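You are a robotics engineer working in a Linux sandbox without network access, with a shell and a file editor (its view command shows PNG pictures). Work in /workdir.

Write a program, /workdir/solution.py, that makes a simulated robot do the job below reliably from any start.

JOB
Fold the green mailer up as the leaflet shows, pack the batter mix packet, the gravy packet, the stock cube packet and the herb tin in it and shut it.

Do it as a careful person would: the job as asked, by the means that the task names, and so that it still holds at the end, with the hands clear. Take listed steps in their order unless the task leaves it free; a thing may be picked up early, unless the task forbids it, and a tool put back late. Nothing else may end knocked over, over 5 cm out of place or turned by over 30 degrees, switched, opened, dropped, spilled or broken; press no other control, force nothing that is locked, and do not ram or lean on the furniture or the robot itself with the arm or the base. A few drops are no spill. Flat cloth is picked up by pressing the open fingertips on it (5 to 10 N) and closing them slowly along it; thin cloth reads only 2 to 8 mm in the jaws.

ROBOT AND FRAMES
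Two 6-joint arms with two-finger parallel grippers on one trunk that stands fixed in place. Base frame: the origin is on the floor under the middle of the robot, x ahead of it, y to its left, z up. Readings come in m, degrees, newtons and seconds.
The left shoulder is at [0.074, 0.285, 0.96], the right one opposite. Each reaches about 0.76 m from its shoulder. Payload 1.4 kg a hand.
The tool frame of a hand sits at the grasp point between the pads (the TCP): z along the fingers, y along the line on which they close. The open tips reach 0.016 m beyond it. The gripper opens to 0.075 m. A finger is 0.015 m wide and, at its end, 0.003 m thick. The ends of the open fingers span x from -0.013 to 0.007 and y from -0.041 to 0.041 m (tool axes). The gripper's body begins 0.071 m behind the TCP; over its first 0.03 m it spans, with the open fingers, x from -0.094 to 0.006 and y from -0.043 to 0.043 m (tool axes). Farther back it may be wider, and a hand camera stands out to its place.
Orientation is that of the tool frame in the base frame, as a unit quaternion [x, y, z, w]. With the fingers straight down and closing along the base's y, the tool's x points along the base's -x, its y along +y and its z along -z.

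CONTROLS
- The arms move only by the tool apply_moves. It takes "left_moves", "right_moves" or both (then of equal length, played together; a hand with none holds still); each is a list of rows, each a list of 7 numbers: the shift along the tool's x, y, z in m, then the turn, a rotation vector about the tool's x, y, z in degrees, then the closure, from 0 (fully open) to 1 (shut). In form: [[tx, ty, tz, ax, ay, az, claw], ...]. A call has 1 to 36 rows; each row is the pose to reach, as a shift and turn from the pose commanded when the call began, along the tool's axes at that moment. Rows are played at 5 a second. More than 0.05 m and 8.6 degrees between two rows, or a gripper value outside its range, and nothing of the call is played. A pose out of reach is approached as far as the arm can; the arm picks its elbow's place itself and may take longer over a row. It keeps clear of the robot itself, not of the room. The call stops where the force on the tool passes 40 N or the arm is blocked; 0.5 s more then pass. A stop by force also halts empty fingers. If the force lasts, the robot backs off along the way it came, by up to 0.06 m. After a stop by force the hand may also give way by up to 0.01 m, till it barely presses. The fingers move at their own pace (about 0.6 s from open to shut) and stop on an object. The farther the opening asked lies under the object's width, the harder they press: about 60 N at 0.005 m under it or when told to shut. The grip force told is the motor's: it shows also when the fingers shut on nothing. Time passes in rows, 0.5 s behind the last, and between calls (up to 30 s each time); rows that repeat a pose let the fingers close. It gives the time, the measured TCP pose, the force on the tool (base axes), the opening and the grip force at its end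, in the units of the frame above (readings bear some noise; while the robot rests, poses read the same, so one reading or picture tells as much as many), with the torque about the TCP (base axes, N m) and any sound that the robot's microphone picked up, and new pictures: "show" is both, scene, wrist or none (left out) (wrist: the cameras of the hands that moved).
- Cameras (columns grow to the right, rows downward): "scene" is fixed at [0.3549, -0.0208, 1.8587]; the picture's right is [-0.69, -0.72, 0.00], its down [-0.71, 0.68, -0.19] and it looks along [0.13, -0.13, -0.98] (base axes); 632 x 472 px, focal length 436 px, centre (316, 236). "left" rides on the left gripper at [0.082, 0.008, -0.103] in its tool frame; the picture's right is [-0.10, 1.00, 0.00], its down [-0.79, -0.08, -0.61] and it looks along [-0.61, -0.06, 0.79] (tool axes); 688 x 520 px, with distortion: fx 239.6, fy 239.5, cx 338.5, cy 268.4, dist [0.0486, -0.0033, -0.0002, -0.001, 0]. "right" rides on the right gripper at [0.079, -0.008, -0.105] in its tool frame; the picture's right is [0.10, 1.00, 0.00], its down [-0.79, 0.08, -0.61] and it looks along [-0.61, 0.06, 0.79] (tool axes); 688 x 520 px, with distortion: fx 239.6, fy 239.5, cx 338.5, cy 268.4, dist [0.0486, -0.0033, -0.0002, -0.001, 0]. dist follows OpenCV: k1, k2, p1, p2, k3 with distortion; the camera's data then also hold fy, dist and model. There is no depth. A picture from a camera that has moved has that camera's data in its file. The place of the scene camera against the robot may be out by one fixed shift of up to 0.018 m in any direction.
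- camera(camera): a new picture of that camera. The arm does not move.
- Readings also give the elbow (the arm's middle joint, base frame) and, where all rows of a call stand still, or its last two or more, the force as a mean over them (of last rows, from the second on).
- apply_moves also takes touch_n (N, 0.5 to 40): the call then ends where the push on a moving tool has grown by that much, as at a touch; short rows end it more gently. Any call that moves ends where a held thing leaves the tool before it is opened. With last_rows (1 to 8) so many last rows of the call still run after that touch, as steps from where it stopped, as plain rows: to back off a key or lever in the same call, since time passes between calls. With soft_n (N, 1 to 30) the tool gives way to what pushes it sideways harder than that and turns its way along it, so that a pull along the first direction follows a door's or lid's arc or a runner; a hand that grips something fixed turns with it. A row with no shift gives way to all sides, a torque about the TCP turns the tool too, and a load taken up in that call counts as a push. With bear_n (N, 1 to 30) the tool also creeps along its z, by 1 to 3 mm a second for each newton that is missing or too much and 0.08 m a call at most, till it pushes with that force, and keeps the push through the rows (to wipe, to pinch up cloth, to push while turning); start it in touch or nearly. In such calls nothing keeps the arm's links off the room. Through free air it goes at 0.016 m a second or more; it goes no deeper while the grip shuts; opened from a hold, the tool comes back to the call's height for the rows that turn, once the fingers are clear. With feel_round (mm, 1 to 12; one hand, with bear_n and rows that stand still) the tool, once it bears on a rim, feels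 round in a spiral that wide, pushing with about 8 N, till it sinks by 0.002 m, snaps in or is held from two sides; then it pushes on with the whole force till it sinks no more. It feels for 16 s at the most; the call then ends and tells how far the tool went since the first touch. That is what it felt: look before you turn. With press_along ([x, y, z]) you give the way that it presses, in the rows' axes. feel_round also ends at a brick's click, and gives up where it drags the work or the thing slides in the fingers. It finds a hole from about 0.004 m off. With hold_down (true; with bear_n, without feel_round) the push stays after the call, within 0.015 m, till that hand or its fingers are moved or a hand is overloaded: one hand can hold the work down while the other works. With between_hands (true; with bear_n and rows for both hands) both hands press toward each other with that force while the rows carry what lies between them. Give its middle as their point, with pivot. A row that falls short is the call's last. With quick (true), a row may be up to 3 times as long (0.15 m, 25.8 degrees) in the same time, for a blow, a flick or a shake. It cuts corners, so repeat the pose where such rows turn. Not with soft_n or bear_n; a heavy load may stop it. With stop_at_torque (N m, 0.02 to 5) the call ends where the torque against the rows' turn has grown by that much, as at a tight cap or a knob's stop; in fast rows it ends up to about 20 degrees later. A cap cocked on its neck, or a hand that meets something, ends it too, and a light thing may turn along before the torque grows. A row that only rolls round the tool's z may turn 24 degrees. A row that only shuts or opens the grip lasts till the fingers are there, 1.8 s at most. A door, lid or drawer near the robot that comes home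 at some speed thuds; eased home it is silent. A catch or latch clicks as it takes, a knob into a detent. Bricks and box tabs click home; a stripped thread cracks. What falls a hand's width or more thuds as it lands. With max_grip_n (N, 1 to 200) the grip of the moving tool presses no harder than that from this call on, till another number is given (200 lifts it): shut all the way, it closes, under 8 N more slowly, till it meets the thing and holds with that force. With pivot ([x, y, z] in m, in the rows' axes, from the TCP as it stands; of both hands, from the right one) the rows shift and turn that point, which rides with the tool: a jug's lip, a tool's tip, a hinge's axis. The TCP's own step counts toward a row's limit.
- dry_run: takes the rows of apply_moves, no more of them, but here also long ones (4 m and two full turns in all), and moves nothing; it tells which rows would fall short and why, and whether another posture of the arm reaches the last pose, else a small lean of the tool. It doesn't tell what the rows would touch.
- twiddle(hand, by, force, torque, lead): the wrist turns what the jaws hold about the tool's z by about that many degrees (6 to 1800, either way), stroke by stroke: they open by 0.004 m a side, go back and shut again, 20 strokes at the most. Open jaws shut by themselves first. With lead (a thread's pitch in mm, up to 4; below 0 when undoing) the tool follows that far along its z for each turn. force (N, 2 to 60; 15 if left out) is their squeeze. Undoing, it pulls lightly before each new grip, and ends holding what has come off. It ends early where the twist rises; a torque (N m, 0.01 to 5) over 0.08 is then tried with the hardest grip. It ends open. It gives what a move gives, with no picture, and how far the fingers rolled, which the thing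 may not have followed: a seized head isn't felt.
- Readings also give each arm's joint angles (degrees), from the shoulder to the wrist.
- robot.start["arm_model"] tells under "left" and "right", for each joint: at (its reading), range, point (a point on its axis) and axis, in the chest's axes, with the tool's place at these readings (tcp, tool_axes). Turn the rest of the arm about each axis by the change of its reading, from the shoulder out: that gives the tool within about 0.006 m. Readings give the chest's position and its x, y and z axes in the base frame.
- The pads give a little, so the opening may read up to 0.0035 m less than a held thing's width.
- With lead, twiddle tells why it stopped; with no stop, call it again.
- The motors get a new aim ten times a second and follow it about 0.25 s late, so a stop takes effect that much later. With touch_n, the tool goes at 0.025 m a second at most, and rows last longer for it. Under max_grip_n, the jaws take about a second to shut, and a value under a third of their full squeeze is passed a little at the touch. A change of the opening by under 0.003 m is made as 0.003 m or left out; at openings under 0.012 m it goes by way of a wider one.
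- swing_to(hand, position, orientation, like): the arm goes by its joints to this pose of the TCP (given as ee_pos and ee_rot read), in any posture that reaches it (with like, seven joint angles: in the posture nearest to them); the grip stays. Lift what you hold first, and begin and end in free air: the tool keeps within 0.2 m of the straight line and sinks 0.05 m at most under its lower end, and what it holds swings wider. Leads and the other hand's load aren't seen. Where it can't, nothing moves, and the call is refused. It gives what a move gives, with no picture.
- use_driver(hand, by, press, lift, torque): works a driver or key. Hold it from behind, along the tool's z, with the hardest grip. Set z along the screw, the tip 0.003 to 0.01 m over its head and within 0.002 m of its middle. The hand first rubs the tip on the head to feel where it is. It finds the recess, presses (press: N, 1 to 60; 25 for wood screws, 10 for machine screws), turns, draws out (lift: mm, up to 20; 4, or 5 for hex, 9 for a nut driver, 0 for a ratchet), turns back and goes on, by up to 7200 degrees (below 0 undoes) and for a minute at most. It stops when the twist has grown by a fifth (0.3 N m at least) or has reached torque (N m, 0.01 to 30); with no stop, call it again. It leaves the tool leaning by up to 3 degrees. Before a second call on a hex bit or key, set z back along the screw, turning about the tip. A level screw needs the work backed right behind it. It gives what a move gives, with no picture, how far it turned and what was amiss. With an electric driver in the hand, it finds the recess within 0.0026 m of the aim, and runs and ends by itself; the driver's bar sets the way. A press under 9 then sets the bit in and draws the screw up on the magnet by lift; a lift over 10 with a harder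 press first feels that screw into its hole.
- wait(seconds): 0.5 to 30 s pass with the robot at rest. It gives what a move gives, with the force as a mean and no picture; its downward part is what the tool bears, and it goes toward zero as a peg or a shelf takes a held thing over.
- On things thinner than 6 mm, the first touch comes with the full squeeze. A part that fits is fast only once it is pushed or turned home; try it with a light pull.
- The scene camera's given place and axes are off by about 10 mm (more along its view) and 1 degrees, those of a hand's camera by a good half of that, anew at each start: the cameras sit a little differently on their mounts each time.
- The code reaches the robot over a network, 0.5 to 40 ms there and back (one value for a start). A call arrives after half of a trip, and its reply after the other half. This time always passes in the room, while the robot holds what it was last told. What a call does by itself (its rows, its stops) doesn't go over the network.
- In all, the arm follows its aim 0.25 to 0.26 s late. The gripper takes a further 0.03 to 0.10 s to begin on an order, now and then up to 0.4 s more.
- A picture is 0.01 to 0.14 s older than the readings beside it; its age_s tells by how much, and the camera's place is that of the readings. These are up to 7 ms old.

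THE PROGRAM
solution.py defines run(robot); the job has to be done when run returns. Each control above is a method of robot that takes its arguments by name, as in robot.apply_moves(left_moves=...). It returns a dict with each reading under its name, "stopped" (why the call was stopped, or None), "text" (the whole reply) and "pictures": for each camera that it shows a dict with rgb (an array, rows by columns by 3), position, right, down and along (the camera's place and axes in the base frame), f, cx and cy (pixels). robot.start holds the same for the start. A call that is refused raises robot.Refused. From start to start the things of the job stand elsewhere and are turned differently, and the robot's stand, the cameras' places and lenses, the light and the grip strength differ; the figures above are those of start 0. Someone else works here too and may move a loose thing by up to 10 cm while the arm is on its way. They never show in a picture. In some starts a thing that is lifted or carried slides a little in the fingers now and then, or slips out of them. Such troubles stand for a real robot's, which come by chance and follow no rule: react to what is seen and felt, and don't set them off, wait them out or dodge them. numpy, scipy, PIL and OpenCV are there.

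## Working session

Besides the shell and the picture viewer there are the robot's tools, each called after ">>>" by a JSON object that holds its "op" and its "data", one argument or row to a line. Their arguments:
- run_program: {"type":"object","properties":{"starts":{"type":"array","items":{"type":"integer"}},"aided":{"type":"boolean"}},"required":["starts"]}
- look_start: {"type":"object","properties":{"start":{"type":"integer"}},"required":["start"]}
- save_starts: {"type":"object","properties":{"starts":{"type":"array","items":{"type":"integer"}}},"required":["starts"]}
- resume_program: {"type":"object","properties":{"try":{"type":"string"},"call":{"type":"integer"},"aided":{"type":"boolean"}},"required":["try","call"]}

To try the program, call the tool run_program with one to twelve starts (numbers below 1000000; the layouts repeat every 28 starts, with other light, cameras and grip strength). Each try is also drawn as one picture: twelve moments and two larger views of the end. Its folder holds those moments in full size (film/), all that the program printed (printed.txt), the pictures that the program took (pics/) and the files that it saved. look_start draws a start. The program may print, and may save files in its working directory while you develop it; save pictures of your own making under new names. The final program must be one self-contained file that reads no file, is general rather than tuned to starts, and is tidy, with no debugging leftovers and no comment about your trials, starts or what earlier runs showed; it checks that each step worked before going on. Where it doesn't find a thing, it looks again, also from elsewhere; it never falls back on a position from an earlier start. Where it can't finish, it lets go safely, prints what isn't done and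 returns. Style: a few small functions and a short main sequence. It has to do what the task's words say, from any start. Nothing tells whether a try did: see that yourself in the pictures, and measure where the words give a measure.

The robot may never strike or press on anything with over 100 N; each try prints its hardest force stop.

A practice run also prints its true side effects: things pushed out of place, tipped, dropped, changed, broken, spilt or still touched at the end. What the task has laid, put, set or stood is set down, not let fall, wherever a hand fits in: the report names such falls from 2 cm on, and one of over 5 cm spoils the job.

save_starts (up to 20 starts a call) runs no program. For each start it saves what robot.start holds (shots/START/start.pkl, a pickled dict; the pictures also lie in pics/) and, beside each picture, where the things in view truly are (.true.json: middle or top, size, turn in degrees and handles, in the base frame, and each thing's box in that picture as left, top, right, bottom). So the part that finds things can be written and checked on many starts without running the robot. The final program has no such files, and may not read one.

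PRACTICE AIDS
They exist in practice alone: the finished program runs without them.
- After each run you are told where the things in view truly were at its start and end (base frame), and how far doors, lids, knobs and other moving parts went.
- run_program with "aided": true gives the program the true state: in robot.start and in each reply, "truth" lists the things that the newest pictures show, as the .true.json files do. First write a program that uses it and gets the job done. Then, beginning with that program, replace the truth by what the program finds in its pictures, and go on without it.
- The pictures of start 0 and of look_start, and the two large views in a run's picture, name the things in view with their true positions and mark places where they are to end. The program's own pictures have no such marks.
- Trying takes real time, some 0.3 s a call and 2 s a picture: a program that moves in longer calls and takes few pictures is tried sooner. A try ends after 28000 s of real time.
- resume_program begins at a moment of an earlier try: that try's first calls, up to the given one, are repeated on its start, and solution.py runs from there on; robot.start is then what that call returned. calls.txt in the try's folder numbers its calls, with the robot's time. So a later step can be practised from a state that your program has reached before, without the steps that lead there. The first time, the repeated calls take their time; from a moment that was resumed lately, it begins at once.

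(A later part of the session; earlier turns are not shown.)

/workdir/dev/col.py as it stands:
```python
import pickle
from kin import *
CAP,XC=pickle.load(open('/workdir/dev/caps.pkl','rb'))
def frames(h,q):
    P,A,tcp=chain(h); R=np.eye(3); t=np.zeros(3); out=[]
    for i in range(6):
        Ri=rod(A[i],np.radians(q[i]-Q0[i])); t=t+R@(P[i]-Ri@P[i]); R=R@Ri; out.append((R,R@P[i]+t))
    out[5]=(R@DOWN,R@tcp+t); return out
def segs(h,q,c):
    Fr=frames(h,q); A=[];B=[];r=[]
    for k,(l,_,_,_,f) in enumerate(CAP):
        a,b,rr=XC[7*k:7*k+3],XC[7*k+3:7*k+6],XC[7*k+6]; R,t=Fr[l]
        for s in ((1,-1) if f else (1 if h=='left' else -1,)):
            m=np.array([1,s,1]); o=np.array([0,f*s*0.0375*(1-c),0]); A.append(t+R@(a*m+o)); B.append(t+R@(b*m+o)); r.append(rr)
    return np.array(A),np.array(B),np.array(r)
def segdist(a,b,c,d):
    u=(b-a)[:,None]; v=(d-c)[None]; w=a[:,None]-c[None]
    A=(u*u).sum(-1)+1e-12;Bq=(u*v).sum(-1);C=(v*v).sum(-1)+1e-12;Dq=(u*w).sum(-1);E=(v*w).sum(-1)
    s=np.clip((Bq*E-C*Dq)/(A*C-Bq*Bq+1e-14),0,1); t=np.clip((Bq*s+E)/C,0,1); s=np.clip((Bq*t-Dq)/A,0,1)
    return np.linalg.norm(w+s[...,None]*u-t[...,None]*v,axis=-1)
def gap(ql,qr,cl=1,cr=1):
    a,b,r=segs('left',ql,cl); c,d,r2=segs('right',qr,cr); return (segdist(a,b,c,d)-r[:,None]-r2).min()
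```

```bash
cd /workdir; cat dev/lib.py
```

```text
import numpy as np, pickle, os
from PIL import Image
from kin import *
from col import gap
SHORT={'front wall':'F','back wall':'B','lid':'Lid','tuck flap':'Tuck','left lid wing':'LW','right lid wing':'RW',
 'left front ear':'LFe','right front ear':'RFe','left back ear':'LBe','right back ear':'RBe','left outer wall':'LO','right outer wall':'RO',
 'left wall top':'LT','right wall top':'RT','left inner wall':'LI','right inner wall':'RI'}
LOG=open('log.txt','a')
def log(*a): print(*a,file=LOG,flush=True)
class Bot:
    def __init__(s,robot,state=None):
        s.robot=robot; s.r=robot.start; s.n=0
        s.cmd={h:s.pose(h) for h in('left','right')}
        s.claw={h:1-min(1,s.r[h+'_finger_gap']/0.075) for h in('left','right')}
        s.truth={}; s.upd(robot.start)
        if state: s.cmd,s.claw=pickle.load(open(state,'rb'))
    def upd(s,r):
        if 'clock' in r: s.r=r
        s.now={t['name'].replace('green mailer ',''):t for t in r.get('truth',[])}
        s.truth.update(s.now)
    def resync(s):
        for h in s.cmd: s.cmd[h]=s.pose(h)
    def count(s):
        s.n+=1; os.makedirs('st',exist_ok=True); pickle.dump((s.cmd,s.claw),open(f'st/{s.n}.pkl','wb'))
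    def pose(s,h): return np.array(s.r[h+'_ee_pos']),Rot.from_quat(s.r[h+'_ee_rot']).as_matrix()
    def angles(s): return ' '.join(f"{v}={s.now[k]['now']:g}" for k,v in SHORT.items() if k in s.now and abs(s.now[k]['now'])>0.15)
    def frame(s):
        m=s.truth['green mailer']; return np.array([m['centre'][0],m['centre'][1],0.74]),rz(m['yaw'])
    def report(s,tag,hands):
        o,M=s.frame() if 'green mailer' in s.truth else (np.zeros(3),np.eye(3))
        t=f"#{s.n} {tag} t={s.r['clock']:.0f}"
        for h in hands:
            p,R=s.pose(h); e=M.T@(p-s.cmd[h][0])*1000
            t+=f" | {h[0]} m{np.round(M.T@(p-o)*1000).astype(int).tolist()} e{np.round(e).astype(int).tolist()} F{np.round(M.T@s.r[h+'_contact_force']).astype(int).tolist()} g{s.r[h+'_finger_gap']*1000:.0f}"
        m=s.truth.get('green mailer')
        if m: t+=f" | M{m['centre']} {m['yaw']:.0f} {m['tilt']}"
        log(t,'|',s.angles(),('STOP '+str(s.r['stopped'])) if s.r['stopped'] else '',[f'{k}:{v}' for k,v in s.r.items() if 'sound' in k or 'heard' in k] or '')
    def fill(s,paths):
        out={h:[] for h in paths}; cur={h:s.cmd[h] for h in paths}
        for rows in zip(*paths.values()):
            d={h:Rot.from_matrix(cur[h][1].T@r[1]).as_rotvec(degrees=True) for h,r in zip(paths,rows)}
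            n=int(1+max(max(np.linalg.norm(r[0]-cur[h][0])/.045,np.linalg.norm(d[h])/8) for h,r in zip(paths,rows)))
            for h,r in zip(paths,rows):
                out[h]+=[(cur[h][0]+k/n*(r[0]-cur[h][0]),cur[h][1]@rv(d[h]*k/n),r[2]) for k in range(1,n+1)]; cur[h]=r[:2]
        return out
    def play(s,paths,tag='',**kw):
        "paths: hand -> list of (p,R,claw), all equally long"
        paths=s.fill(paths); n=len(next(iter(paths.values()))); show=kw.pop('show',None)
        for a in range(0,n,36):
            args={}
            for h,P in paths.items():
                p0,R0=s.cmd[h]
                args[h+'_moves']=[[*map(float,R0.T@(p-p0)),*map(float,Rot.from_matrix(R0.T@R).as_rotvec(degrees=True)),float(c)] for p,R,c in P[a:a+36]]
            if show and a+36>=n: args['show']=show
            r=s.robot.apply_moves(**args,**kw); s.upd(r)
            for h,P in paths.items():
                p,R,c=P[a:a+36][-1]; s.cmd[h]=(p,R); s.claw[h]=c
            short=[f'{k[:5]}: {v}' for k,v in r.items() if 'out of reach' in k]
            if short: log('   SHORT!',short)
            if r['stopped'] and 'left the tool' in r['stopped'] and getattr(s,'again',0)<3:
                import re; k=int(re.search(r'row (\d+)',r['stopped'])[1]); want=dict(s.cmd); s.again=getattr(s,'again',0)+1
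                for h in s.cmd: s.cmd[h]=s.pose(h)
                s.count(); s.report(tag,paths); m=n-a-k+1
                r=s.play({h:paths[h][a+k-1:] if h in paths else [(*want[h],s.claw[h])]*m for h in s.cmd},tag,**kw); s.again=0; return r
            if r['stopped']: s.resync()
            g=gap(q6(r,'left'),q6(r,'right'),s.claw['left'],s.claw['right'])
            if g<0.012: log('   GAP!',round(g*1000))
            s.count(); s.report(tag,paths)
            if r['stopped']: break
        return r
    def go(s,tag='',step=0.03,turn=7,hold=0,left=None,right=None,**kw):
        "left/right: list of waypoints (p,R,claw), None keeps; lists equally long"
        W={h:w if isinstance(w,list) else [w] for h,w in(('left',left),('right',right)) if w is not None}
        cur={h:(*s.cmd[h],s.claw[h]) for h in W}; paths={h:[] for h in W}
        for i in range(max(len(w) for w in W.values())):
            tg={h:tuple(c if v is None else v for v,c in zip(w[min(i,len(w)-1)],cur[h])) for h,w in W.items()}
            d={h:Rot.from_matrix(cur[h][1].T@tg[h][1]).as_rotvec(degrees=True) for h in W}
            n=int(np.ceil(max([1]+[max(np.linalg.norm(np.array(tg[h][0])-cur[h][0])/step,np.linalg.norm(d[h])/turn) for h in W])-1e-6))
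            for h in W:
                for k in range(1,n+1):
                    f=k/n; paths[h].append((cur[h][0]+f*(np.array(tg[h][0])-cur[h][0]),cur[h][1]@rv(f*d[h]),cur[h][2]+f*(tg[h][2]-cur[h][2])))
                cur[h]=paths[h][-1]
        for h in W: paths[h]+=[paths[h][-1]]*hold
        return s.play(paths,tag,**kw)
    def swing(s,h,p,R,tag='swing',**kw):
        r=s.robot.swing_to(hand=h,position=list(map(float,p)),orientation=list(map(float,Rot.from_matrix(R).as_quat())),**kw); s.upd(r)
        s.cmd[h]=(np.array(p,float),R); s.count(); s.report(tag,[h]); return r
    def wait(s,t,tag='wait'):
        r=s.robot.wait(seconds=t); s.upd(r); s.count(); s.report(tag,['left','right']); return r
    def pic(s,c,name=None):
        r=s.robot.camera(camera=c); s.upd(r); s.count(); p=r['pictures'][c]
        log(f'#{s.n} pic {c} {name or ""} |',s.angles())
        if name: pickle.dump((p,s.r,s.now),open(name+'.pkl','wb')); Image.fromarray(p['rgb']).save(name+'.png')
        return p
def toolR(M,roll,az,tilt):
    "roll: heading of the hypotenuse side (deg, mailer frame, 90=+Y); lean: tip points toward az by tilt"
    return M@rv(np.cross([0,0,-1],[np.cos(np.radians(az)),np.sin(np.radians(az)),0])*tilt)@rz(roll)@DOWN
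def tip(P,R,y=0): return P-R@np.array([-0.003,y,0.016])
def clear(h,q):
    p,R,ps,ax=fk(h,q,True)
    S=[(ps[3],.045),(ps[4],.04),(ps[5],.04),(p+R@[-.044,0,-.12],.04),(p+R@[-.08,.03,-.085],.02),(p+R@[-.08,-.03,-.085],.02),(p+R@[-.01,.03,-.085],.02),(p+R@[-.01,-.03,-.085],.02),(p+R@[.088,0,-.11],.032)]
    return min(np.linalg.norm(np.maximum(0,np.maximum(np.array([-.07,-.43,.84])-c,c-np.array([.17,.43,.89]))))-r for c,r in S)
def fric(h,q): return np.array([.35,.5+.09*abs(grav(h,q)[1]),.6,.7,.65,.6])
CAL21={'left':(np.array([0.72,-5.33,3.98,-4.49,0.81,-0.48]),np.array([0,.25,.05,.07,.94,.24])),
       'right':(np.array([-0.48,2.11,-2.56,2.8,0.49,-1.44]),np.array([0,-.04,.02,.66,-.18,.02]))}
TIP=np.array([-0.003,0,0.016])
def lean(roll,az=0,tilt=0): return toolR(np.eye(3),roll,az,tilt)
class Bot2(Bot):
    "works in the mailer frame, in mm, with the fingertip's true place"
    def __init__(s,robot,state=None,cal=CAL21):
        Bot.__init__(s,robot); s.cal=cal; s.o,s.M=s.frame()
        s.q={h:q6(s.r,h) for h in cal}; s.dir={h:np.zeros(6) for h in cal}; s.aim={h:s.tipm(h) for h in cal}; s.ff=1
        if state:
            s.cmd,s.claw,s.q,s.dir,s.aim,s.o,s.M=pickle.load(open(state,'rb')); s.n=int(os.path.basename(state)[:-4])
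    def count(s):
        s.n+=1; os.makedirs('st',exist_ok=True); pickle.dump((s.cmd,s.claw,s.q,s.dir,s.aim,s.o,s.M),open(f'st/{s.n}.pkl','wb'))
        pickle.dump({k:v for k,v in s.r.items() if k!='pictures'},open(f'st/r{s.n}.pkl','wb'))
    def resync(s):
        for h in s.cmd: s.cmd[h]=s.pose(h); s.q[h]=q6(s.r,h); s.dir[h]=np.zeros(6); s.aim[h]=s.tipm(h)
    def dq(s,h,q): return s.cal[h][0]+s.cal[h][1]*grav(h,q)
    def tipm(s,h):
        q=ik(h,*s.pose(h),q6(s.r,h))[0]; p,R=fk(h,q+s.dq(h,q)); return s.M.T@(p+R@TIP-s.o)*1000,s.M.T@R
    def solve(s,h,P,R,q):
        R=s.M@R; qt,e=ik(h,s.o+s.M@np.array(P)/1000-R@TIP,R,None if q is None else q+s.dq(h,q))
        q=qt-s.cal[h][0]; q=qt-s.dq(h,q)
        if e>1e-3 or np.any(q<LO+1) or np.any(q>HI-1): log('   IK!',h,np.round(P),round(e,4),q.round())
        c=clear(h,qt)
        if c<0.01: log('   PLATFORM!',h,np.round(P),round(c,3))
        return q
    def report(s,tag,hands):
        t=f"#{s.n} {tag}"
        for h in hands:
            P,R=s.tipm(h); e=P-s.aim[h][0]; er=Rot.from_matrix(R@s.aim[h][1].T).as_rotvec(degrees=True)
            f=lambda v:' '.join(str(int(round(x))) for x in v)
            t+=f" | {h[0]}({f(P)}) e({f(e)}) r({f(er)}) F({f(s.M.T@s.r[h+'_contact_force'])}) g{s.r[h+'_finger_gap']*1000:.0f}"
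        m=s.now.get('green mailer')
        if m:
            d=s.M.T@(np.array(m['centre'])-s.o)*1000; y=m['yaw']-np.degrees(np.arctan2(s.M[1,0],s.M[0,0]))
            t+=f" | M({d[0]:.0f} {d[1]:.0f} {d[2]:.0f} y{y:.0f} t{m['tilt']})"
        log(t,s.angles(),('STOP '+str(s.r['stopped'])) if s.r['stopped'] else '',[f'{k}:{v}' for k,v in s.r.items() if 'sound' in k or 'heard' in k] or '')
    def mv(s,tag='',step=25,turn=5,hold=1,left=None,right=None,**kw):
        W={h:w if isinstance(w,list) else [w] for h,w in(('left',left),('right',right)) if w is not None}
        cur={h:(*s.aim[h],s.claw[h]) for h in W}; paths={h:[] for h in W}
        for i in range(max(len(w) for w in W.values())):
            tg={h:tuple(c if v is None else v for v,c in zip(w[min(i,len(w)-1)],cur[h])) for h,w in W.items()}
            d={h:Rot.from_matrix(cur[h][1].T@tg[h][1]).as_rotvec(degrees=True) for h in W}
            n=int(np.ceil(max([1]+[max(np.linalg.norm(np.array(tg[h][0])-cur[h][0])/step,np.linalg.norm(d[h])/turn) for h in W])-1e-6))
            for h in W:
                for k in range(1,n+1):
                    f=k/n; paths[h].append((cur[h][0]+f*(np.array(tg[h][0])-cur[h][0]),cur[h][1]@rv(f*d[h]),cur[h][2]+f*(tg[h][2]-cur[h][2])))
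                cur[h]=paths[h][-1]
        rows={}
        for h in W:
            rows[h]=[]
            for P,R,c in paths[h]+[paths[h][-1]]*hold:
                q=s.solve(h,P,R,s.q[h]); s.dir[h]=np.clip(s.dir[h]+np.clip((q-s.q[h])/0.3,-1,1),-1,1); s.q[h]=q
                g=np.abs(grav(h,q)); fr=fric(h,q)
                rows[h].append((*fk(h,np.clip(q+s.ff*fr*s.dir[h],LO,HI)),c))
            s.aim[h]=cur[h][:2]
        return s.play(rows,tag,**kw)
    def settle(s,*hands,n=3,tol=1.0):
        for it in range(n):
            rows={}
            for h in hands:
                if np.linalg.norm(s.tipm(h)[0]-s.aim[h][0])<tol: continue
                q=ik(h,*s.pose(h),q6(s.r,h))[0]; qc=ik(h,*s.cmd[h],q)[0]; e=s.q[h]-q; fr=fric(h,q)
                new=np.where(np.sign(e)*(qc-q)>0.6*fr,qc+e,s.q[h]+0.9*fr*np.sign(e)); new=np.where(abs(e)<0.12,qc,new)
                s.dir[h]=np.where(abs(e)<0.12,s.dir[h],np.sign(e)); rows[h]=[(*fk(h,new),s.claw[h])]
            if not rows: break
            s.play(rows,'settle')
    def force(s,h): return s.M.T@np.array(s.r.get(h+'_mean force',s.r[h+'_contact_force']))
    def land(s,h,f=3,dz=1.5,zmin=-25):
        while s.force(h)[2]<f and s.aim[h][0][2]>zmin:
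            s.mv('land',hold=2,**{h:(s.aim[h][0]-[0,0,dz],None,None)})
    def jump(s,h,P,R,tag='jump'):
        q=s.solve(h,P,R,None); s.q[h]=q; s.dir[h]=np.zeros(6); s.aim[h]=(np.array(P,float),R)
        return s.swing(h,*fk(h,q),tag,like=list(map(float,np.insert(q,2,0))))
def cosd(a): return np.cos(np.radians(a))
def sind(a): return np.sin(np.radians(a))
KP=np.array([80,80,80,10,10,10.])
class Bot3(Bot2):
    "adds a working point on the tool (pt) and a force fed forward there (F), both per hand"
    def __init__(s,robot,state=None,cal=CAL21):
        s.pt={h:TIP.copy() for h in cal}; s.F={h:np.zeros(3) for h in cal}; s.I={h:np.zeros(6) for h in cal}; s.quiet=False
        Bot2.__init__(s,robot,None,cal)
        if state:
            s.__dict__.update(pickle.load(open(state,'rb')))
    def count(s):
        s.n+=1; os.makedirs('st',exist_ok=True)
        pickle.dump({k:getattr(s,k) for k in 'cmd claw q dir aim o M n pt F I'.split()},open(f'st/{s.n}.pkl','wb'))
        pickle.dump({k:v for k,v in s.r.items() if k!='pictures'},open(f'st/r{s.n}.pkl','wb'))
    def resync(s):
        Bot2.resync(s)
        for h in s.F: s.F[h]=np.zeros(3); s.I[h]=np.zeros(6)
    def use(s,h,y=0,x=-3,z=16):
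        new=np.array([x,y,z])/1000; P,R=s.aim[h]; s.aim[h]=(P+R@(new-s.pt[h])*1000,R); s.pt[h]=new
    def tipm(s,h):
        q=ik(h,*s.pose(h),q6(s.r,h))[0]; p,R=fk(h,q+s.dq(h,q)); return s.M.T@(p+R@s.pt[h]-s.o)*1000,s.M.T@R
    def solve(s,h,P,R,q):
        R=s.M@R; qt,e=ik(h,s.o+s.M@np.array(P)/1000-R@s.pt[h],R,None if q is None else q+s.dq(h,q))
        q=qt-s.cal[h][0]; q=qt-s.dq(h,q)
        if e>1e-3 or np.any(q<LO+1) or np.any(q>HI-1): log('   IK!',h,np.round(P),round(e,4),q.round())
        c=clear(h,qt)
        if c<0.01: log('   PLATFORM!',h,np.round(P),round(c,3))
        return q
    def dforce(s,h,q,F):
        p,R,ps,ax=fk(h,q,True); return np.degrees(np.cross(ax,p+R@s.pt[h]-ps)@(s.M@F)/KP)
    def mv(s,tag='',step=25,turn=5,hold=1,left=None,right=None,fstep=1.5,track=0,gain=.7,cap=4,keep=False,verbose=False,**kw):
        "waypoints (P,R,claw[,F])"
        W={h:w if isinstance(w,list) else [w] for h,w in(('left',left),('right',right)) if w is not None}
        cur={h:(*s.aim[h],s.claw[h],s.F[h]) for h in W}; paths={h:[] for h in W}
        for i in range(max(len(w) for w in W.values())):
            tg={h:tuple(c if v is None else np.array(v,float) for v,c in zip((*w[min(i,len(w)-1)],None),cur[h])) for h,w in W.items()}
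            d={h:Rot.from_matrix(cur[h][1].T@tg[h][1]).as_rotvec(degrees=True) for h in W}
            n=int(np.ceil(max([1]+[max(np.linalg.norm(tg[h][0]-cur[h][0])/step,np.linalg.norm(d[h])/turn,np.linalg.norm(tg[h][3]-cur[h][3])/fstep) for h in W])-1e-6))
            for h in W:
                c,t=cur[h],tg[h]
                for k in range(1,n+1):
                    f=k/n; paths[h].append((c[0]+f*(t[0]-c[0]),c[1]@rv(f*d[h]),c[2]+f*(t[2]-c[2]),c[3]+f*(t[3]-c[3])))
                cur[h]=paths[h][-1]
        for h in W: paths[h]+=[paths[h][-1]]*hold
        n=len(paths[h]); chunk=track or n
        for a in range(0,n,chunk):
            rows={}
            for h in W:
                rows[h]=[]
                if not track and not keep: s.I[h]=np.zeros(6)
                for P,R,c,F in paths[h][a:a+chunk]:
                    q=s.solve(h,P,R,s.q[h]); s.dir[h]=np.clip(s.dir[h]+np.clip((q-s.q[h])/0.3,-1,1),-1,1); s.q[h]=q
                    qc=np.clip(q+s.ff*fric(h,q)*s.dir[h]+s.dforce(h,q,F)+s.I[h],LO,HI)
                    if clear(h,qc)<0.005: log('   PLATFORM cmd!',h,np.round(P))
                    rows[h].append((*fk(h,qc),c))
                s.aim[h]=(P,R); s.F[h]=F
            s.quiet=a+chunk<n and not verbose
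            r=s.play(rows,tag,**kw); s.quiet=False
            if r['stopped']: break
            if track:
                for h in W:
                    q=ik(h,*s.pose(h),q6(s.r,h))[0]; p,R,ps,ax=fk(h,q,True)
                    lim=np.degrees(cap*np.linalg.norm(np.cross(ax,p+R@s.pt[h]-ps),axis=1)/KP)+.7
                    s.I[h]=np.clip(s.I[h]+gain*(s.q[h]-q),-lim,lim)
        return r
    def report(s,tag,hands):
        if s.quiet and not s.r['stopped']: return
        t=f"#{s.n} {tag}"
        for h in hands:
            P,R=s.tipm(h); e=P-s.aim[h][0]; er=Rot.from_matrix(R@s.aim[h][1].T).as_rotvec(degrees=True)
            f=lambda v:' '.join(str(int(round(x))) for x in v)
            t+=f" | {h[0]}({P[0]:.0f} {P[1]:.1f} {P[2]:.1f}) e({f(e)}) r({f(er)}) F({f(s.M.T@s.r[h+'_contact_force'])}) g{s.r[h+'_finger_gap']*1000:.0f}"
        m=s.now.get('green mailer')
        if m:
            d=s.M.T@(np.array(m['centre'])-s.o)*1000; y=m['yaw']-np.degrees(np.arctan2(s.M[1,0],s.M[0,0]))
            t+=f" | M({d[0]:.0f} {d[1]:.0f} {d[2]:.0f} y{y:.0f} t{m['tilt']})"
        log(t,s.angles(),('STOP '+str(s.r['stopped'])) if s.r['stopped'] else '',[l for l in s.r.get('text','').split('\n') if 'click' in l or 'thud' in l or 'sound' in l or 'heard' in l] or '')
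    def both(s,name=None):
        r=s.play({h:[(*s.cmd[h],s.claw[h])] for h in s.cmd},'both',show='both')
        if name:
            for c,p in r.get('pictures',{}).items(): pickle.dump((p,{k:v for k,v in s.r.items() if k!='pictures'},s.now),open(f'{name}_{c}.pkl','wb')); Image.fromarray(p['rgb']).save(f'{name}_{c}.png')
```

```bash
cd /workdir; sed -n 1,250p dev/ops.py
```

```text
from lib import *
def hd(a): return np.array([cosd(a),sind(a),0])
class Pinch:
    def __init__(p,b,h,A,d,roll,xl=0):
        p.b,p.h,p.d=b,h,d; p.s=1 if abs((roll+90-d+180)%360-180)<1 else -1
        p.ax=np.cross(hd(d),[0,0,1]); p.R0=rv(hd(d)*xl)@lean(roll); p.A=np.array([*A,2.0])
    def R(p,a): return rv(p.ax*a)@p.R0
    def mv(p,tag,*w,**k): return p.b.mv(tag,**{p.h:w if len(w)>1 else w[0]},**k)
    def gap(p): return p.b.r[p.h+'_finger_gap']*1000
    def start(p,N=14,grip=8):
        b,h,A=p.b,p.h,p.A; b.use(h,-p.s*37.5)
        if np.linalg.norm(b.aim[h][0][:2]-A[:2])>30 or Rot.from_matrix(b.aim[h][1].T@p.R0).magnitude()>0.9: b.jump(h,A+[0,0,90],p.R(-3))
        p.mv('over',A+[0,0,22],p.R(-3),0); p.mv('low',A+[0,0,10],None,None,step=6); b.settle(h,n=2)
        p.mv('down',A+[0,0,1],None,None,step=3)
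        b.use(h,-p.s*20); p.mv('press',None,None,None,(0,0,-N),fstep=3)
        p.N,p.grip=N,grip
    def close(p):
        b,h=p.b,p.h
        b.play({h:[(*b.cmd[h],1)]*6},'close',max_grip_n=p.grip); p.anchor()
        p.mv('lat',None,None,None,-hd(p.d)*p.grip*.35-[0,0,p.N],hold=0)
    def squeeze(p):
        b,h=p.b,p.h; W=[]
        for g in np.linspace(65,5,13):
            W.append((p.A+hd(p.d)*g/2+[0,0,1],p.R(0),1-(g-5)/75))
        b.use(h,0); p.mv('squeeze',W,max_grip_n=p.grip,hold=3)
    def anchor(p):
        b,h=p.b,p.h; b.pt[h]=np.array([-3,-p.s*p.gap()/2,16])/1000; b.aim[h]=(p.A,b.aim[h][1])
    def turn(p,a): p.mv(f'rot{a}',None,p.R(a),1,turn=3)
    def leave(p,a=0):
        b,h=p.b,p.h; b.play({h:[(*b.cmd[h],0)]*3},'open')
        p.mv('unload',None,None,None,(0,0,0),fstep=5,hold=0)
        p.mv('up',b.aim[h][0]+[0,0,30]+hd(p.d)*10,p.R(a*.6),None,hold=0); p.mv('up',b.aim[h][0]+[0,0,50],p.R(0),None)

def pinch(b,h,A,d,roll,rot,N=14,grip=8,xl=0):
    p=Pinch(b,h,A,d,roll,xl); p.start(N,grip); p.close()
    for a in (rot/2,rot): p.turn(a)
    p.leave(rot); b.o=b.frame()[0]
def reframe(b,o=None,yaw=None):
    o0,M0=b.o,b.M
    b.o=b.frame()[0] if o is None else np.array([*o,.74]); b.M=b.frame()[1] if yaw is None else rz(yaw)
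    for h,(P,R) in b.aim.items(): b.aim[h]=(b.M.T@(o0+M0@P/1000-b.o)*1000,b.M.T@M0@R); b.F[h]=b.M.T@M0@b.F[h]
def goto(b,h,P,R,claw=None,tag='goto'):
    if np.linalg.norm(b.aim[h][0]-P)>150 or Rot.from_matrix(b.aim[h][1].T@R).magnitude()>0.9: b.jump(h,P,R)
    b.mv(tag,**{h:(P,R,claw)},hold=1 if claw in(None,b.claw[h]) else 3)
def hold(b,h,P,R,N=16):
    b.use(h,0); P=np.array([*P,3.]); goto(b,h,P+[0,0,100],R,1)
    b.mv('over',**{h:(P+[0,0,12],None,None)}); b.mv('hold',step=4,fstep=4,**{h:[(P,None,None),(P,None,None,(0,0,-N))]})
def release(b,h,d=(0,0,90)):
    b.mv('release',fstep=6,**{h:[(None,None,None,(0,0,0)),(b.aim[h][0]+[0,0,12],None,None),(b.aim[h][0]+d,None,None)]})
def guard(f):
    def run(robot):
        try: f(robot)
        except Exception as e:
            import traceback; log('EXC',repr(e),[(x.name,x.lineno) for x in traceback.extract_tb(e.__traceback__)][1:4])
    return run
def raise_wall(b,h,A,d,roll,rot,N=14,grip=8,xl=0,tries=3):
    for k in range(tries):
        p=Pinch(b,h,A,d,roll,xl); p.start(N,grip); p.close(); a=0
        while a<rot and p.gap()>22:
            a=min(rot,a+11); p.anchor(); p.turn(a)
        up=p.gap()<=22; p.leave(a); b.o=b.frame()[0]
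        if up: return True
def back_wall(b,top=143):
    h='left'; R=lean(130,40,64); b.use(h,37.5*np.sign((R.T@[0,0,-1])[1]))
    goto(b,h,(-165,170,100),R,0)
    hold(b,'right',(85,-25),lean(200,178,28),N=17)
    b.mv(left=((-165,170,20),None,None)); b.mv('down',step=5,track=2,left=((-160,175,4),None,None))
    b.mv('under',step=8,track=3,left=((-108,212,4),None,None))
    def arc(a):
        az=np.interp(a,[10,50],[40,15]); return ((-105,66.5+145*cosd(a),3+145*sind(a)),lean(90+az,az,64),None)
    b.mv('arc',step=16,track=3,left=[arc(a) for a in np.arange(6,67,6)]); b.wait(3)
    b.mv('back',step=25,left=[arc(a) for a in(50,35,20)])
    b.mv('out',left=(b.aim[h][0]+[-80,-20,0],None,1)); b.use(h,0)
    def arc(a,X=-78):
        az=np.interp(a,[20,60,120],[25,10,0]); return ((X,66.5+120*cosd(a),3+120*sind(a)),lean(90+az,az,np.interp(a,[90,150],[58,45])),1)
    b.mv('pre',left=arc(7,-175)); b.mv('in',step=18,track=3,left=arc(7))
    b.mv('arc',step=18,track=3,left=[arc(a) for a in np.arange(15,104,8)]); b.wait(3)
    b.mv('back',step=25,left=[arc(a) for a in range(95,40,-10)])
    release(b,'right',(20,0,70)); b.o=b.frame()[0]; hold(b,'right',(163,-25),lean(100,180,34),N=17)
    for a0,a1 in((52,100),(108,top-4)): b.mv(f'arc{a1}',step=18,track=3,left=[arc(a) for a in np.linspace(a0,a1,7)])
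    b.wait(4); b.mv('back',step=25,left=[arc(a) for a in range(top-15,68,-10)])
    b.mv('out',left=(b.aim[h][0]+[-110,0,20],lean(115,25,50),None))
    release(b,'right'); b.o=b.frame()[0]
def front_wall(b,top=139,X=-30):
    h='left'; b.use(h,0); F0=angs(b)['F']
    def arc(a,f=0):
        R=slerp(lean(0,50,np.interp(a,[20,50],[6,13])),lean(0,45,25),np.clip((a-55)/80,0,1)); F=f*np.array([0,sind(a),cosd(a)])
        if a<=85: return (np.array([X,-66.5-65*cosd(a),1.5+65*sind(a)])+R[:,2]*13+[0,-4,0],R,1,F)
        return ((X,-66.5-54*cosd(a-4),1.5+54*sind(a-4)),R,1,F)
    P,R,_,_=arc(F0); P=P+[0,-10,0]
    b.mv(left=(P+[-10,0,60],R,1))
    hold(b,'right',(28,30),lean(100,170,40),N=18)
    b.mv('down',left=(P,R,None))
    for a0,a1 in((F0+3,50),(58,85),(95,110),(118,top)): b.mv(f'arc{a1}',step=12,track=2,cap=5,left=[arc(a,np.interp(a,[F0,F0+8,100,140],[0,3,3,5])) for a in np.linspace(a0,a1,4)])
    b.wait(4); b.mv('back',step=15,fstep=3,left=[arc(a) for a in(120,100,85,70)]+[(arc(70)[0]+np.array([0,-5,50]),None,None)])
    release(b,'right',(30,-20,110)); b.o=b.frame()[0]
from boxm import place
def slerp(Ra,Rb,f): return Ra@rv(f*Rot.from_matrix(Ra.T@Rb).as_rotvec(degrees=True))
def onp(n,x,y,off,ang):
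    R,t=place(ang)[n]; return R@np.array([x,y,off])+t
def angs(b): return {**getattr(b,'A0',{}),**{v:b.truth[k]['now'] for k,v in SHORT.items() if k in b.truth},**eval('dict(%s)'%os.environ.get('ANG',''))}
def base_hold(b,h,N=11):
    hold(b,h,*{'left':((-60,-8),lean(170,12,25)),'right':((70,0),lean(160,160,25))}[h],N)
def ear(b,n,E1=142,rho=24,e=44):
    s=-1 if n[0]=='L' else 1; y=-1 if n[1]=='F' else 1; h='left' if s<0 else 'right'; A=angs(b); W=[]
    o0,o1={'LBe':((110,15,38),(160,90,40)),'RBe':((90,180,42),(45,120,38)),'LFe':((170,0,10),(170,0,10)),'RFe':((180,180,30),(180,180,30))}[n]
    for E in np.linspace(-42,E1,13):
        W.append((onp(n,s*(105+e),y*(66.5+rho),-5,{**A,n:E}),slerp(lean(*o0),lean(*o1),max(0,E)/E1),1))
    b.use(h,0); P,R,_=W[0]; goto(b,h,P-R[:,2]*80+[0,0,20],R,1)
    b.mv('pre',step=20,**{h:[(P-R[:,2]*60,None,None),W[0]]})
    b.mv('ear90',step=14,turn=8,track=3,hold=0,**{h:W[1:10]}); b.mv('ear',step=14,turn=8,track=2,**{h:W[10:]}); b.wait(4)
    b.mv('back',step=20,turn=8,hold=0,**{h:W[-2:6:-1]+[(W[7][0]-W[7][1][:,2]*50+[0,0,25],None,None)]})
def roll_path(s,phi0,Y=-14,l=46):
    "(tip of the inner finger, R, gap)"
    n='RL'[s<0]; out=[]
    def pt(th,phi,al,g,off=-2): out.append((onp(n+'I',s*(180+l),Y,off,{n+'O':th,n+'T':max(0,phi-phi0)*90/(180-phi0),n+'I':phi-max(0,phi-phi0)*90/(180-phi0)}),rx(8)@lean(90,90+90*s,al),g))
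    for th in np.arange(0,91,10): pt(th,phi0+th/90*max(15,60-phi0),np.interp(th+phi0,[22,110],[45,22]),np.interp(th,[30,90],[0,55]))
    p1=phi0+max(15,60-phi0)
    for phi in np.linspace(p1,180,10)[1:]: pt(90,phi,np.interp(phi,[100,175],[22,0]),np.interp(phi,[90,110,135,160,180],[66,62,48,31,16]))
    return [(P-s*g/2*R[:,1],R,1-g/75) for P,R,g in out]
def side_wall(b,s):
    h='left' if s<0 else 'right'; n='RL'[s<0]; W=roll_path(s,angs(b)[n+'I']); P,R,_=W[0]; b.use(h,0)
    P0=np.array([P[0]+s*30,P[1],max(8,P[2]-12)]); goto(b,h,P0+[0,0,100],R,1)
    b.mv('pre',**{h:(P0+[0,0,12],None,None)}); b.mv('low',step=6,track=2,**{h:[(P0,None,None),(P0-[s*25,0,0],None,None)]},max_grip_n=15)
    for a,c in((1,4),(4,7),(7,10),(10,13),(13,15),(15,17),(17,19)): b.mv(f'roll{c}',step=12,turn=8,track=2,hold=0,**{h:W[a:c]})
    b.play({h:[(*b.cmd[h],1)]*6},'squeeze',max_grip_n=25)
def grip_front(b,h,F=84,N=6,X=60,tilt=25):
    s=-1 if h=='left' else 1; A=angs(b); b.use(h,0)
    def pose(F): return onp('F',s*X,-66.5-40,0,{'F':F}),rx(90-F)@lean(90+90*s,90+90*s,tilt)
    P,R=pose(A['F']); goto(b,h,P+[0,0,90],R,.5); b.mv('down',step=15,track=3,**{h:(P,R,None)})
    b.play({h:[(*b.cmd[h],1)]*6},'close',max_grip_n=50)
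    b.mv('set',fstep=3,**{h:(*pose(F),None,(0,0,-N))})
def let_go(b,h,up=90):
    b.mv('unload',fstep=6,hold=0,**{h:(None,None,None,(0,0,0))}); b.play({h:[(*b.cmd[h],.6)]*3},'open')
    b.mv('up',**{h:(b.aim[h][0]+[0,0,up],None,None)})
def carry(b,h,o,yaw=-90):
    P,R=b.aim[h]; F=b.F[h].copy(); reframe(b,o,yaw)
    b.mv('carry',step=12,turn=3,track=2,fstep=4,**{h:[(None,None,None,(0,0,-1)),(P,R,None,(0,0,-1)),(P,R,None,F)]})
def back_ear(b,s):
    h='left' if s<0 else 'right'; b.use(h,0)
    pts=[(185,135,70),(146,122,24),(148,88,24),(135,52,33),(103,30,38),(78,42,34),(67,56,30)]
    os_=[(120,30,46),(110,15,42),(110,12,42)]+[(120,35,36),(145,70,38),(160,90,40),(160,90,40)] if s<0 else [(90,180,42)]*3+[(75,150,32),(55,120,36),(45,110,38),(45,110,38)]
    W=[(np.array([s*p[0],p[1],p[2]],float),lean(*o),1) for p,o in zip(pts,os_)]
    goto(b,h,W[0][0]+[s*25,-20,30],W[0][1],1); b.mv('pre',step=20,hold=0,**{h:W[:2]})
    b.mv('ear90',step=14,turn=8,track=3,hold=0,**{h:W[2:5]}); b.mv('ear',step=12,turn=8,track=2,**{h:W[5:]}); b.wait(4)
    b.mv('back',step=20,turn=8,hold=0,**{h:[W[5],(W[4][0]+[s*15,0,5],W[4][1],1),(W[4][0]+[s*25,-35,70],None,1)]})
def hold_back(b,B=87,N=7):
    h='left'; A=angs(b); b.use(h,0)
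    def pose(B): return onp('LBe',-105-42,66.5+27,0,{'B':B,'LBe':A['LBe']}),rx(B-87)@lean(90,90,38)
    P,R=pose(A['B']); R=lean(90,90,38); goto(b,h,P-R[:,2]*50+[0,0,30],R,.55); b.mv('down',step=15,track=3,**{h:(P,R,None)})
    b.play({h:[(*b.cmd[h],1)]*6},'close',max_grip_n=8)
    b.mv('raise',step=5,track=2,verbose=True,**{h:[(pose(a)[0],None,None,(0,-2,-4)) for a in np.linspace(A['B'],B,3)[1:]]})
    b.mv('set',fstep=3,hold=3,max_grip_n=50,**{h:(None,None,None,(0,0,-N))})
def roll2(s,I0,Y=-10,beta=24,P=3,Q=2.5):
    n='RL'[s<0]; out=[]
    def pt(O,T,I,l,al,g,f=0):
        A={n+'O':O,n+'T':T,n+'I':I}; R,t=place(A)[n+'I']; Rt=rx(beta)@lean(90,90+90*s,al)
        out.append((R@[s*(180+l),Y,-2]+t-s*g/2*Rt[:,1],Rt,1-g/75,f*(R@[s*Q,0,P])))
    for O in np.arange(0,91,10): pt(O,O/9,I0+O/90*20,46-O/9,np.interp(O+I0,[22,110],[45,22]),np.interp(O,[30,90],[0,55]),np.interp(O,[0,90],[0,.4]))
    for T in np.arange(20,91,10): pt(90,T,I0+20,np.interp(T,[10,90],[36,54]),np.interp(T,[50,90],[22,12]),np.interp(T,[20,50,90],[60,68,56]),1)
    for I in np.linspace(I0+20,90,4)[1:]: pt(90,90,I,54,np.interp(I,[42,85],[12,0]),np.interp(I,[42,90],[56,14]),0)
    return out
def pinch2(b,h,E,d,roll,rot,N=16,grip=9,xl=0,over=5,leave=True,y=20,need=0):
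    "E: point of the free edge"
    p=Pinch(b,h,np.array(E)-hd(d)[:2]*75,d,roll,xl); E=np.array([*E,0.]); u=hd(d); b.use(h,p.s*37.5); p.N,p.grip=N,grip
    if np.linalg.norm(b.aim[h][0][:2]-E[:2])>30 or Rot.from_matrix(b.aim[h][1].T@p.R0).magnitude()>0.9: b.jump(h,E+u*10+[0,0,90],p.R(-9))
    p.mv('over',E+u*10+[0,0,18],p.R(-9),0,hold=2); p.mv('down',[(E+u*10,None,None),(None,None,None,(0,0,-3))],step=6,track=2,cap=1)
    p.mv('sweep',E-u*over,None,None,step=4,track=2,cap=2)
    p.mv('level',None,p.R(-2),None,turn=4,keep=True)
    b.use(h,-p.s*y); p.mv('press',None,None,None,(0,0,-N),fstep=4)
    p.A=E-u*(75+over)+[0,0,2]; p.close()
    if p.gap()<need: p.leave(0); b.o=b.frame()[0]; return None
    for a in np.linspace(0,rot,4)[1:].round(): p.turn(a)
    if leave: p.leave(rot); b.o=b.frame()[0]
    return p
def natural(b,h,P,roll=0,t0=0):
    p=b.o+b.M@np.array(P)/1000; d=p[:2]-[.06,.3 if h=='left' else -.3]; az=np.degrees(np.arctan2(d[1],d[0]))
    return b.M.T@lean(az+roll,az,max(t0,np.interp(np.hypot(*d),[.42,.62],[0,42])))
def slide(b,o,yaw=-90,sy=1):
    C={'left':np.array([-1,sy,0]),'right':np.array([1,-sy,0])}
    at=lambda h,e,z:C[h]*[166+e,64+e,0]+[0,0,z]
    for h in C: b.use(h,0); goto(b,h,at(h,28,100),natural(b,h,at(h,28,0)),1)
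    b.mv('over',**{h:(at(h,28,15),None,None) for h in C})
    b.mv('down',step=6,track=2,cap=1,**{h:[(at(h,28,0),None,None),(None,None,None,(0,0,-2))] for h in C})
    b.mv('in',step=5,track=2,cap=2,**{h:(at(h,0,0),None,None) for h in C})
    d=b.M.T@(np.array([*o,.74])-b.o)*1000; turn=yaw-np.degrees(np.arctan2(b.M[1,0],b.M[0,0]))
    T=lambda P,f:d*f+rz(turn*f)@P
    b.mv('slide',step=8,track=2,cap=2,**{h:[(T(at(h,0,0),f),natural(b,h,T(at(h,0,0),f)),None) for f in np.linspace(0,1,5)[1:]] for h in C})
    b.mv('out',step=8,**{h:[(T(at(h,10,2),1),None,None,(0,0,0)),(T(at(h,15,20),1),None,None)] for h in C})
    b.mv('up',**{h:(T(at(h,15,110),1),None,None) for h in C})
def back_wall2(b,top=143):
    h='left'; b.use(h,0)
    def arc(a,X=-78):
        az=np.interp(a,[20,60,120],[25,10,0]); return ((X,66.5+120*cosd(a),3+120*sind(a)),lean(90+az,az,np.interp(a,[90,150],[58,45])),1)
    P,R,_=arc(2,-185); goto(b,h,np.array(P)+[0,-20,90],R,1)
    grip_front(b,'right',X=75,tilt=30,F=angs(b)['F']); G=b.aim['right'][0].copy()
    b.mv('lift',step=12,fstep=4,right=[(None,None,None,(0,0,0)),(G+[0,0,70],None,None)]); b.both('lift')
    b.mv('pre',left=(np.array(P)+[0,-20,12],None,None)); b.mv('pre',step=6,track=2,left=(np.array(P)+[0,-20,0],None,None))
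    b.mv('in',step=12,track=3,left=[arc(2,-135),arc(5,-100)])
    b.mv('lower',step=12,right=(G,None,None)); let_go(b,'right',60); b.both('low'); b.o=b.frame()[0]
    hold(b,'right',(85,-25),lean(200,178,28),N=17)
    b.mv('arc',step=18,track=3,left=[arc(a) for a in np.arange(15,56,8)])
    b.mv('arc',step=18,track=3,left=[arc(a) for a in np.arange(63,104,8)]); b.wait(3)
    b.mv('back',step=25,left=[arc(a) for a in range(95,40,-10)])
    release(b,'right',(20,0,70)); b.o=b.frame()[0]; hold(b,'right',(163,-25),lean(100,180,34),N=17)
    for a0,a1 in((52,100),(108,top-4)): b.mv(f'arc{a1}',step=18,track=3,left=[arc(a) for a in np.linspace(a0,a1,7)])
    b.wait(4); b.mv('back',step=25,left=[arc(a) for a in range(top-15,68,-10)])
    b.mv('out',left=(b.aim[h][0]+[-110,0,20],lean(115,25,50),None))
    release(b,'right'); b.o=b.frame()[0]
def front_wall2(b,top=139,X=-30):
    h='left'; b.use(h,-37.5); F0=angs(b)['F']
    def arc(a,f=0):
        R=slerp(lean(0,45,6),lean(0,45,25),np.clip((a-45)/90,0,1)); k=np.interp(a,[15,70],[45,0]); F=f*np.array([0,sind(a+k),cosd(a+k)])
        if a<=85: return (np.array([X,-66.5-65*cosd(a),1.5+65*sind(a)])+R[:,2]*12+[0,-1,0],R,0,F)
        return ((X,-66.5-54*cosd(a-2),1.5+54*sind(a-2)),R,0,F)
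    P,R,_,_=arc(F0); P=P+[0,-10,0]
    b.mv(left=(P+[-10,0,60],R,0))
    hold(b,'right',(40,30),lean(100,170,40),N=18)
    b.mv('down',step=12,track=3,left=(P,R,None)); b.mv('touch',step=5,fstep=2,left=(arc(F0)[0],None,None,(0,5,0)))
    for a0,a1 in((F0+5,45),(55,85),(95,110),(118,top)): b.mv(f'arc{a1}',step=10,track=2,cap=5,left=[arc(a,np.interp(a,[30,60,100,140],[7,4,3,5])) for a in np.linspace(a0,a1,4)])
    b.wait(4); b.mv('back',step=15,fstep=3,left=[arc(a) for a in(120,100,85,70)]+[(arc(70)[0]+np.array([0,-5,50]),None,None)])
    release(b,'right',(30,-20,110)); b.o=b.frame()[0]
def edge_lift(b,s,holder,Y=-10,f=8,top=42):
    h='left' if s<0 else 'right'; b.use(h,0); R=lean(90,90+90*s,10); X=np.array([s,1,1]); F0=b.F[holder].copy()
    goto(b,h,X*(262,Y,90),R,1); b.mv('over',**{h:(X*(260,Y,14),None,None)})
    b.mv('down',step=5,track=2,cap=1,**{h:[(X*(260,Y,0),None,None),(None,None,None,(0,0,-2))]}); z=b.tipm(h)[0][2]
    b.mv('in',step=4,fstep=2,**{h:[(X*(246,Y,z),None,None,X*(-2,0,-2)),(None,None,None,X*(-f,0,-1.5))],holder:[(None,None,None),(None,None,None,F0+X*(f*.6,0,0))]})
    x=s*b.tipm(h)[0][0]
    for A in((3,6,10),(15,20,25),(31,37,top)):
        b.mv(f'lift{A[-1]}',step=6,hold=0,fstep=3,**{h:[(X*(x-135*(1-cosd(a)),Y,z+135*sind(a)),None,None,X*(-np.interp(a,[15,40],[f,3]),0,np.interp(a,[0,10,40],[0,2.5,1]))) for a in A],holder:[(None,None,None,F0+X*(np.interp(a,[15,40],[f,3])*.6,0,0)) for a in A]})
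def roll3(s,O0,Y=-12,beta=28):
    n='RL'[s<0]; out=[]
    def pt(O,T,I,l,al,g,f=0):
        A={n+'O':O,n+'T':T,n+'I':I}; R,t=place(A)[n+'I']; Rt=rx(beta)@lean(90,90+90*s,al)
        out.append((R@[s*(180+l),Y,-2]+t-s*g/2*Rt[:,1],Rt,1-g/75,f*R[:,2],A))
    for O in np.linspace(O0,90,8): pt(O,16,10,np.interp(O,[30,70],[52,40]),np.interp(O,[30,90],[22,25]),np.interp(O,[45,90],[0,40]),np.interp(O,[O0,50],[0,2]))
    for T in np.linspace(30,100,6): pt(90,T,10,40,np.interp(T,[50,100],[24,15]),np.interp(T,[20,80],[50,66]),np.interp(T,[20,40],[5,4]))
    for I in np.linspace(25,88,5): pt(90,np.interp(I,[50,88],[100,92]),I,np.interp(I,[10,55],[40,52]),np.interp(I,[10,75],[15,0]),np.interp(I,[10,40,60,88],[66,60,44,16]),3)
    return out
def side_wall3(b,s,O0):
    h='left' if s<0 else 'right'; W=[w[:4] for w in roll3(s,O0)]; P,R=W[0][:2]; b.use(h,0)
    b.mv('under',step=6,turn=5,track=3,fstep=3,hold=0,max_grip_n=15,**{h:W[0]})
    for a,c in((0,4),(4,8),(8,10),(10,12),(12,14),(14,15),(15,16),(16,17),(17,18),(18,19)): b.mv(f'roll{c}',step=10,turn=8,track=2,hold=0,**{h:W[a:c]})
    b.play({h:[(*b.cmd[h],1)]*8},'squeeze',max_grip_n=25)
def roll4(s,O0,Y=-10,beta=33,l0=15):
    n='RL'[s<0]; out=[]
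    def pt(O,T,I,l,al,g,f=0):
        A={n+'O':O,n+'T':T,n+'I':I}; R,t=place(A)[n+'I']; Rt=rx(beta)@lean(90,90+90*s,al)
        return (R@[s*(180+l),Y,-2]+t-s*g/2*Rt[:,1],Rt,1-g/75,f*R[:,2])
    out.append([pt(O,16,10,np.interp(O,[30,70],[52,40]),np.interp(O,[30,90],[22,25]),np.interp(O,[45,90],[0,40]),np.interp(O,[O0,50],[0,2])) for O in np.linspace(O0,90,8)])
```

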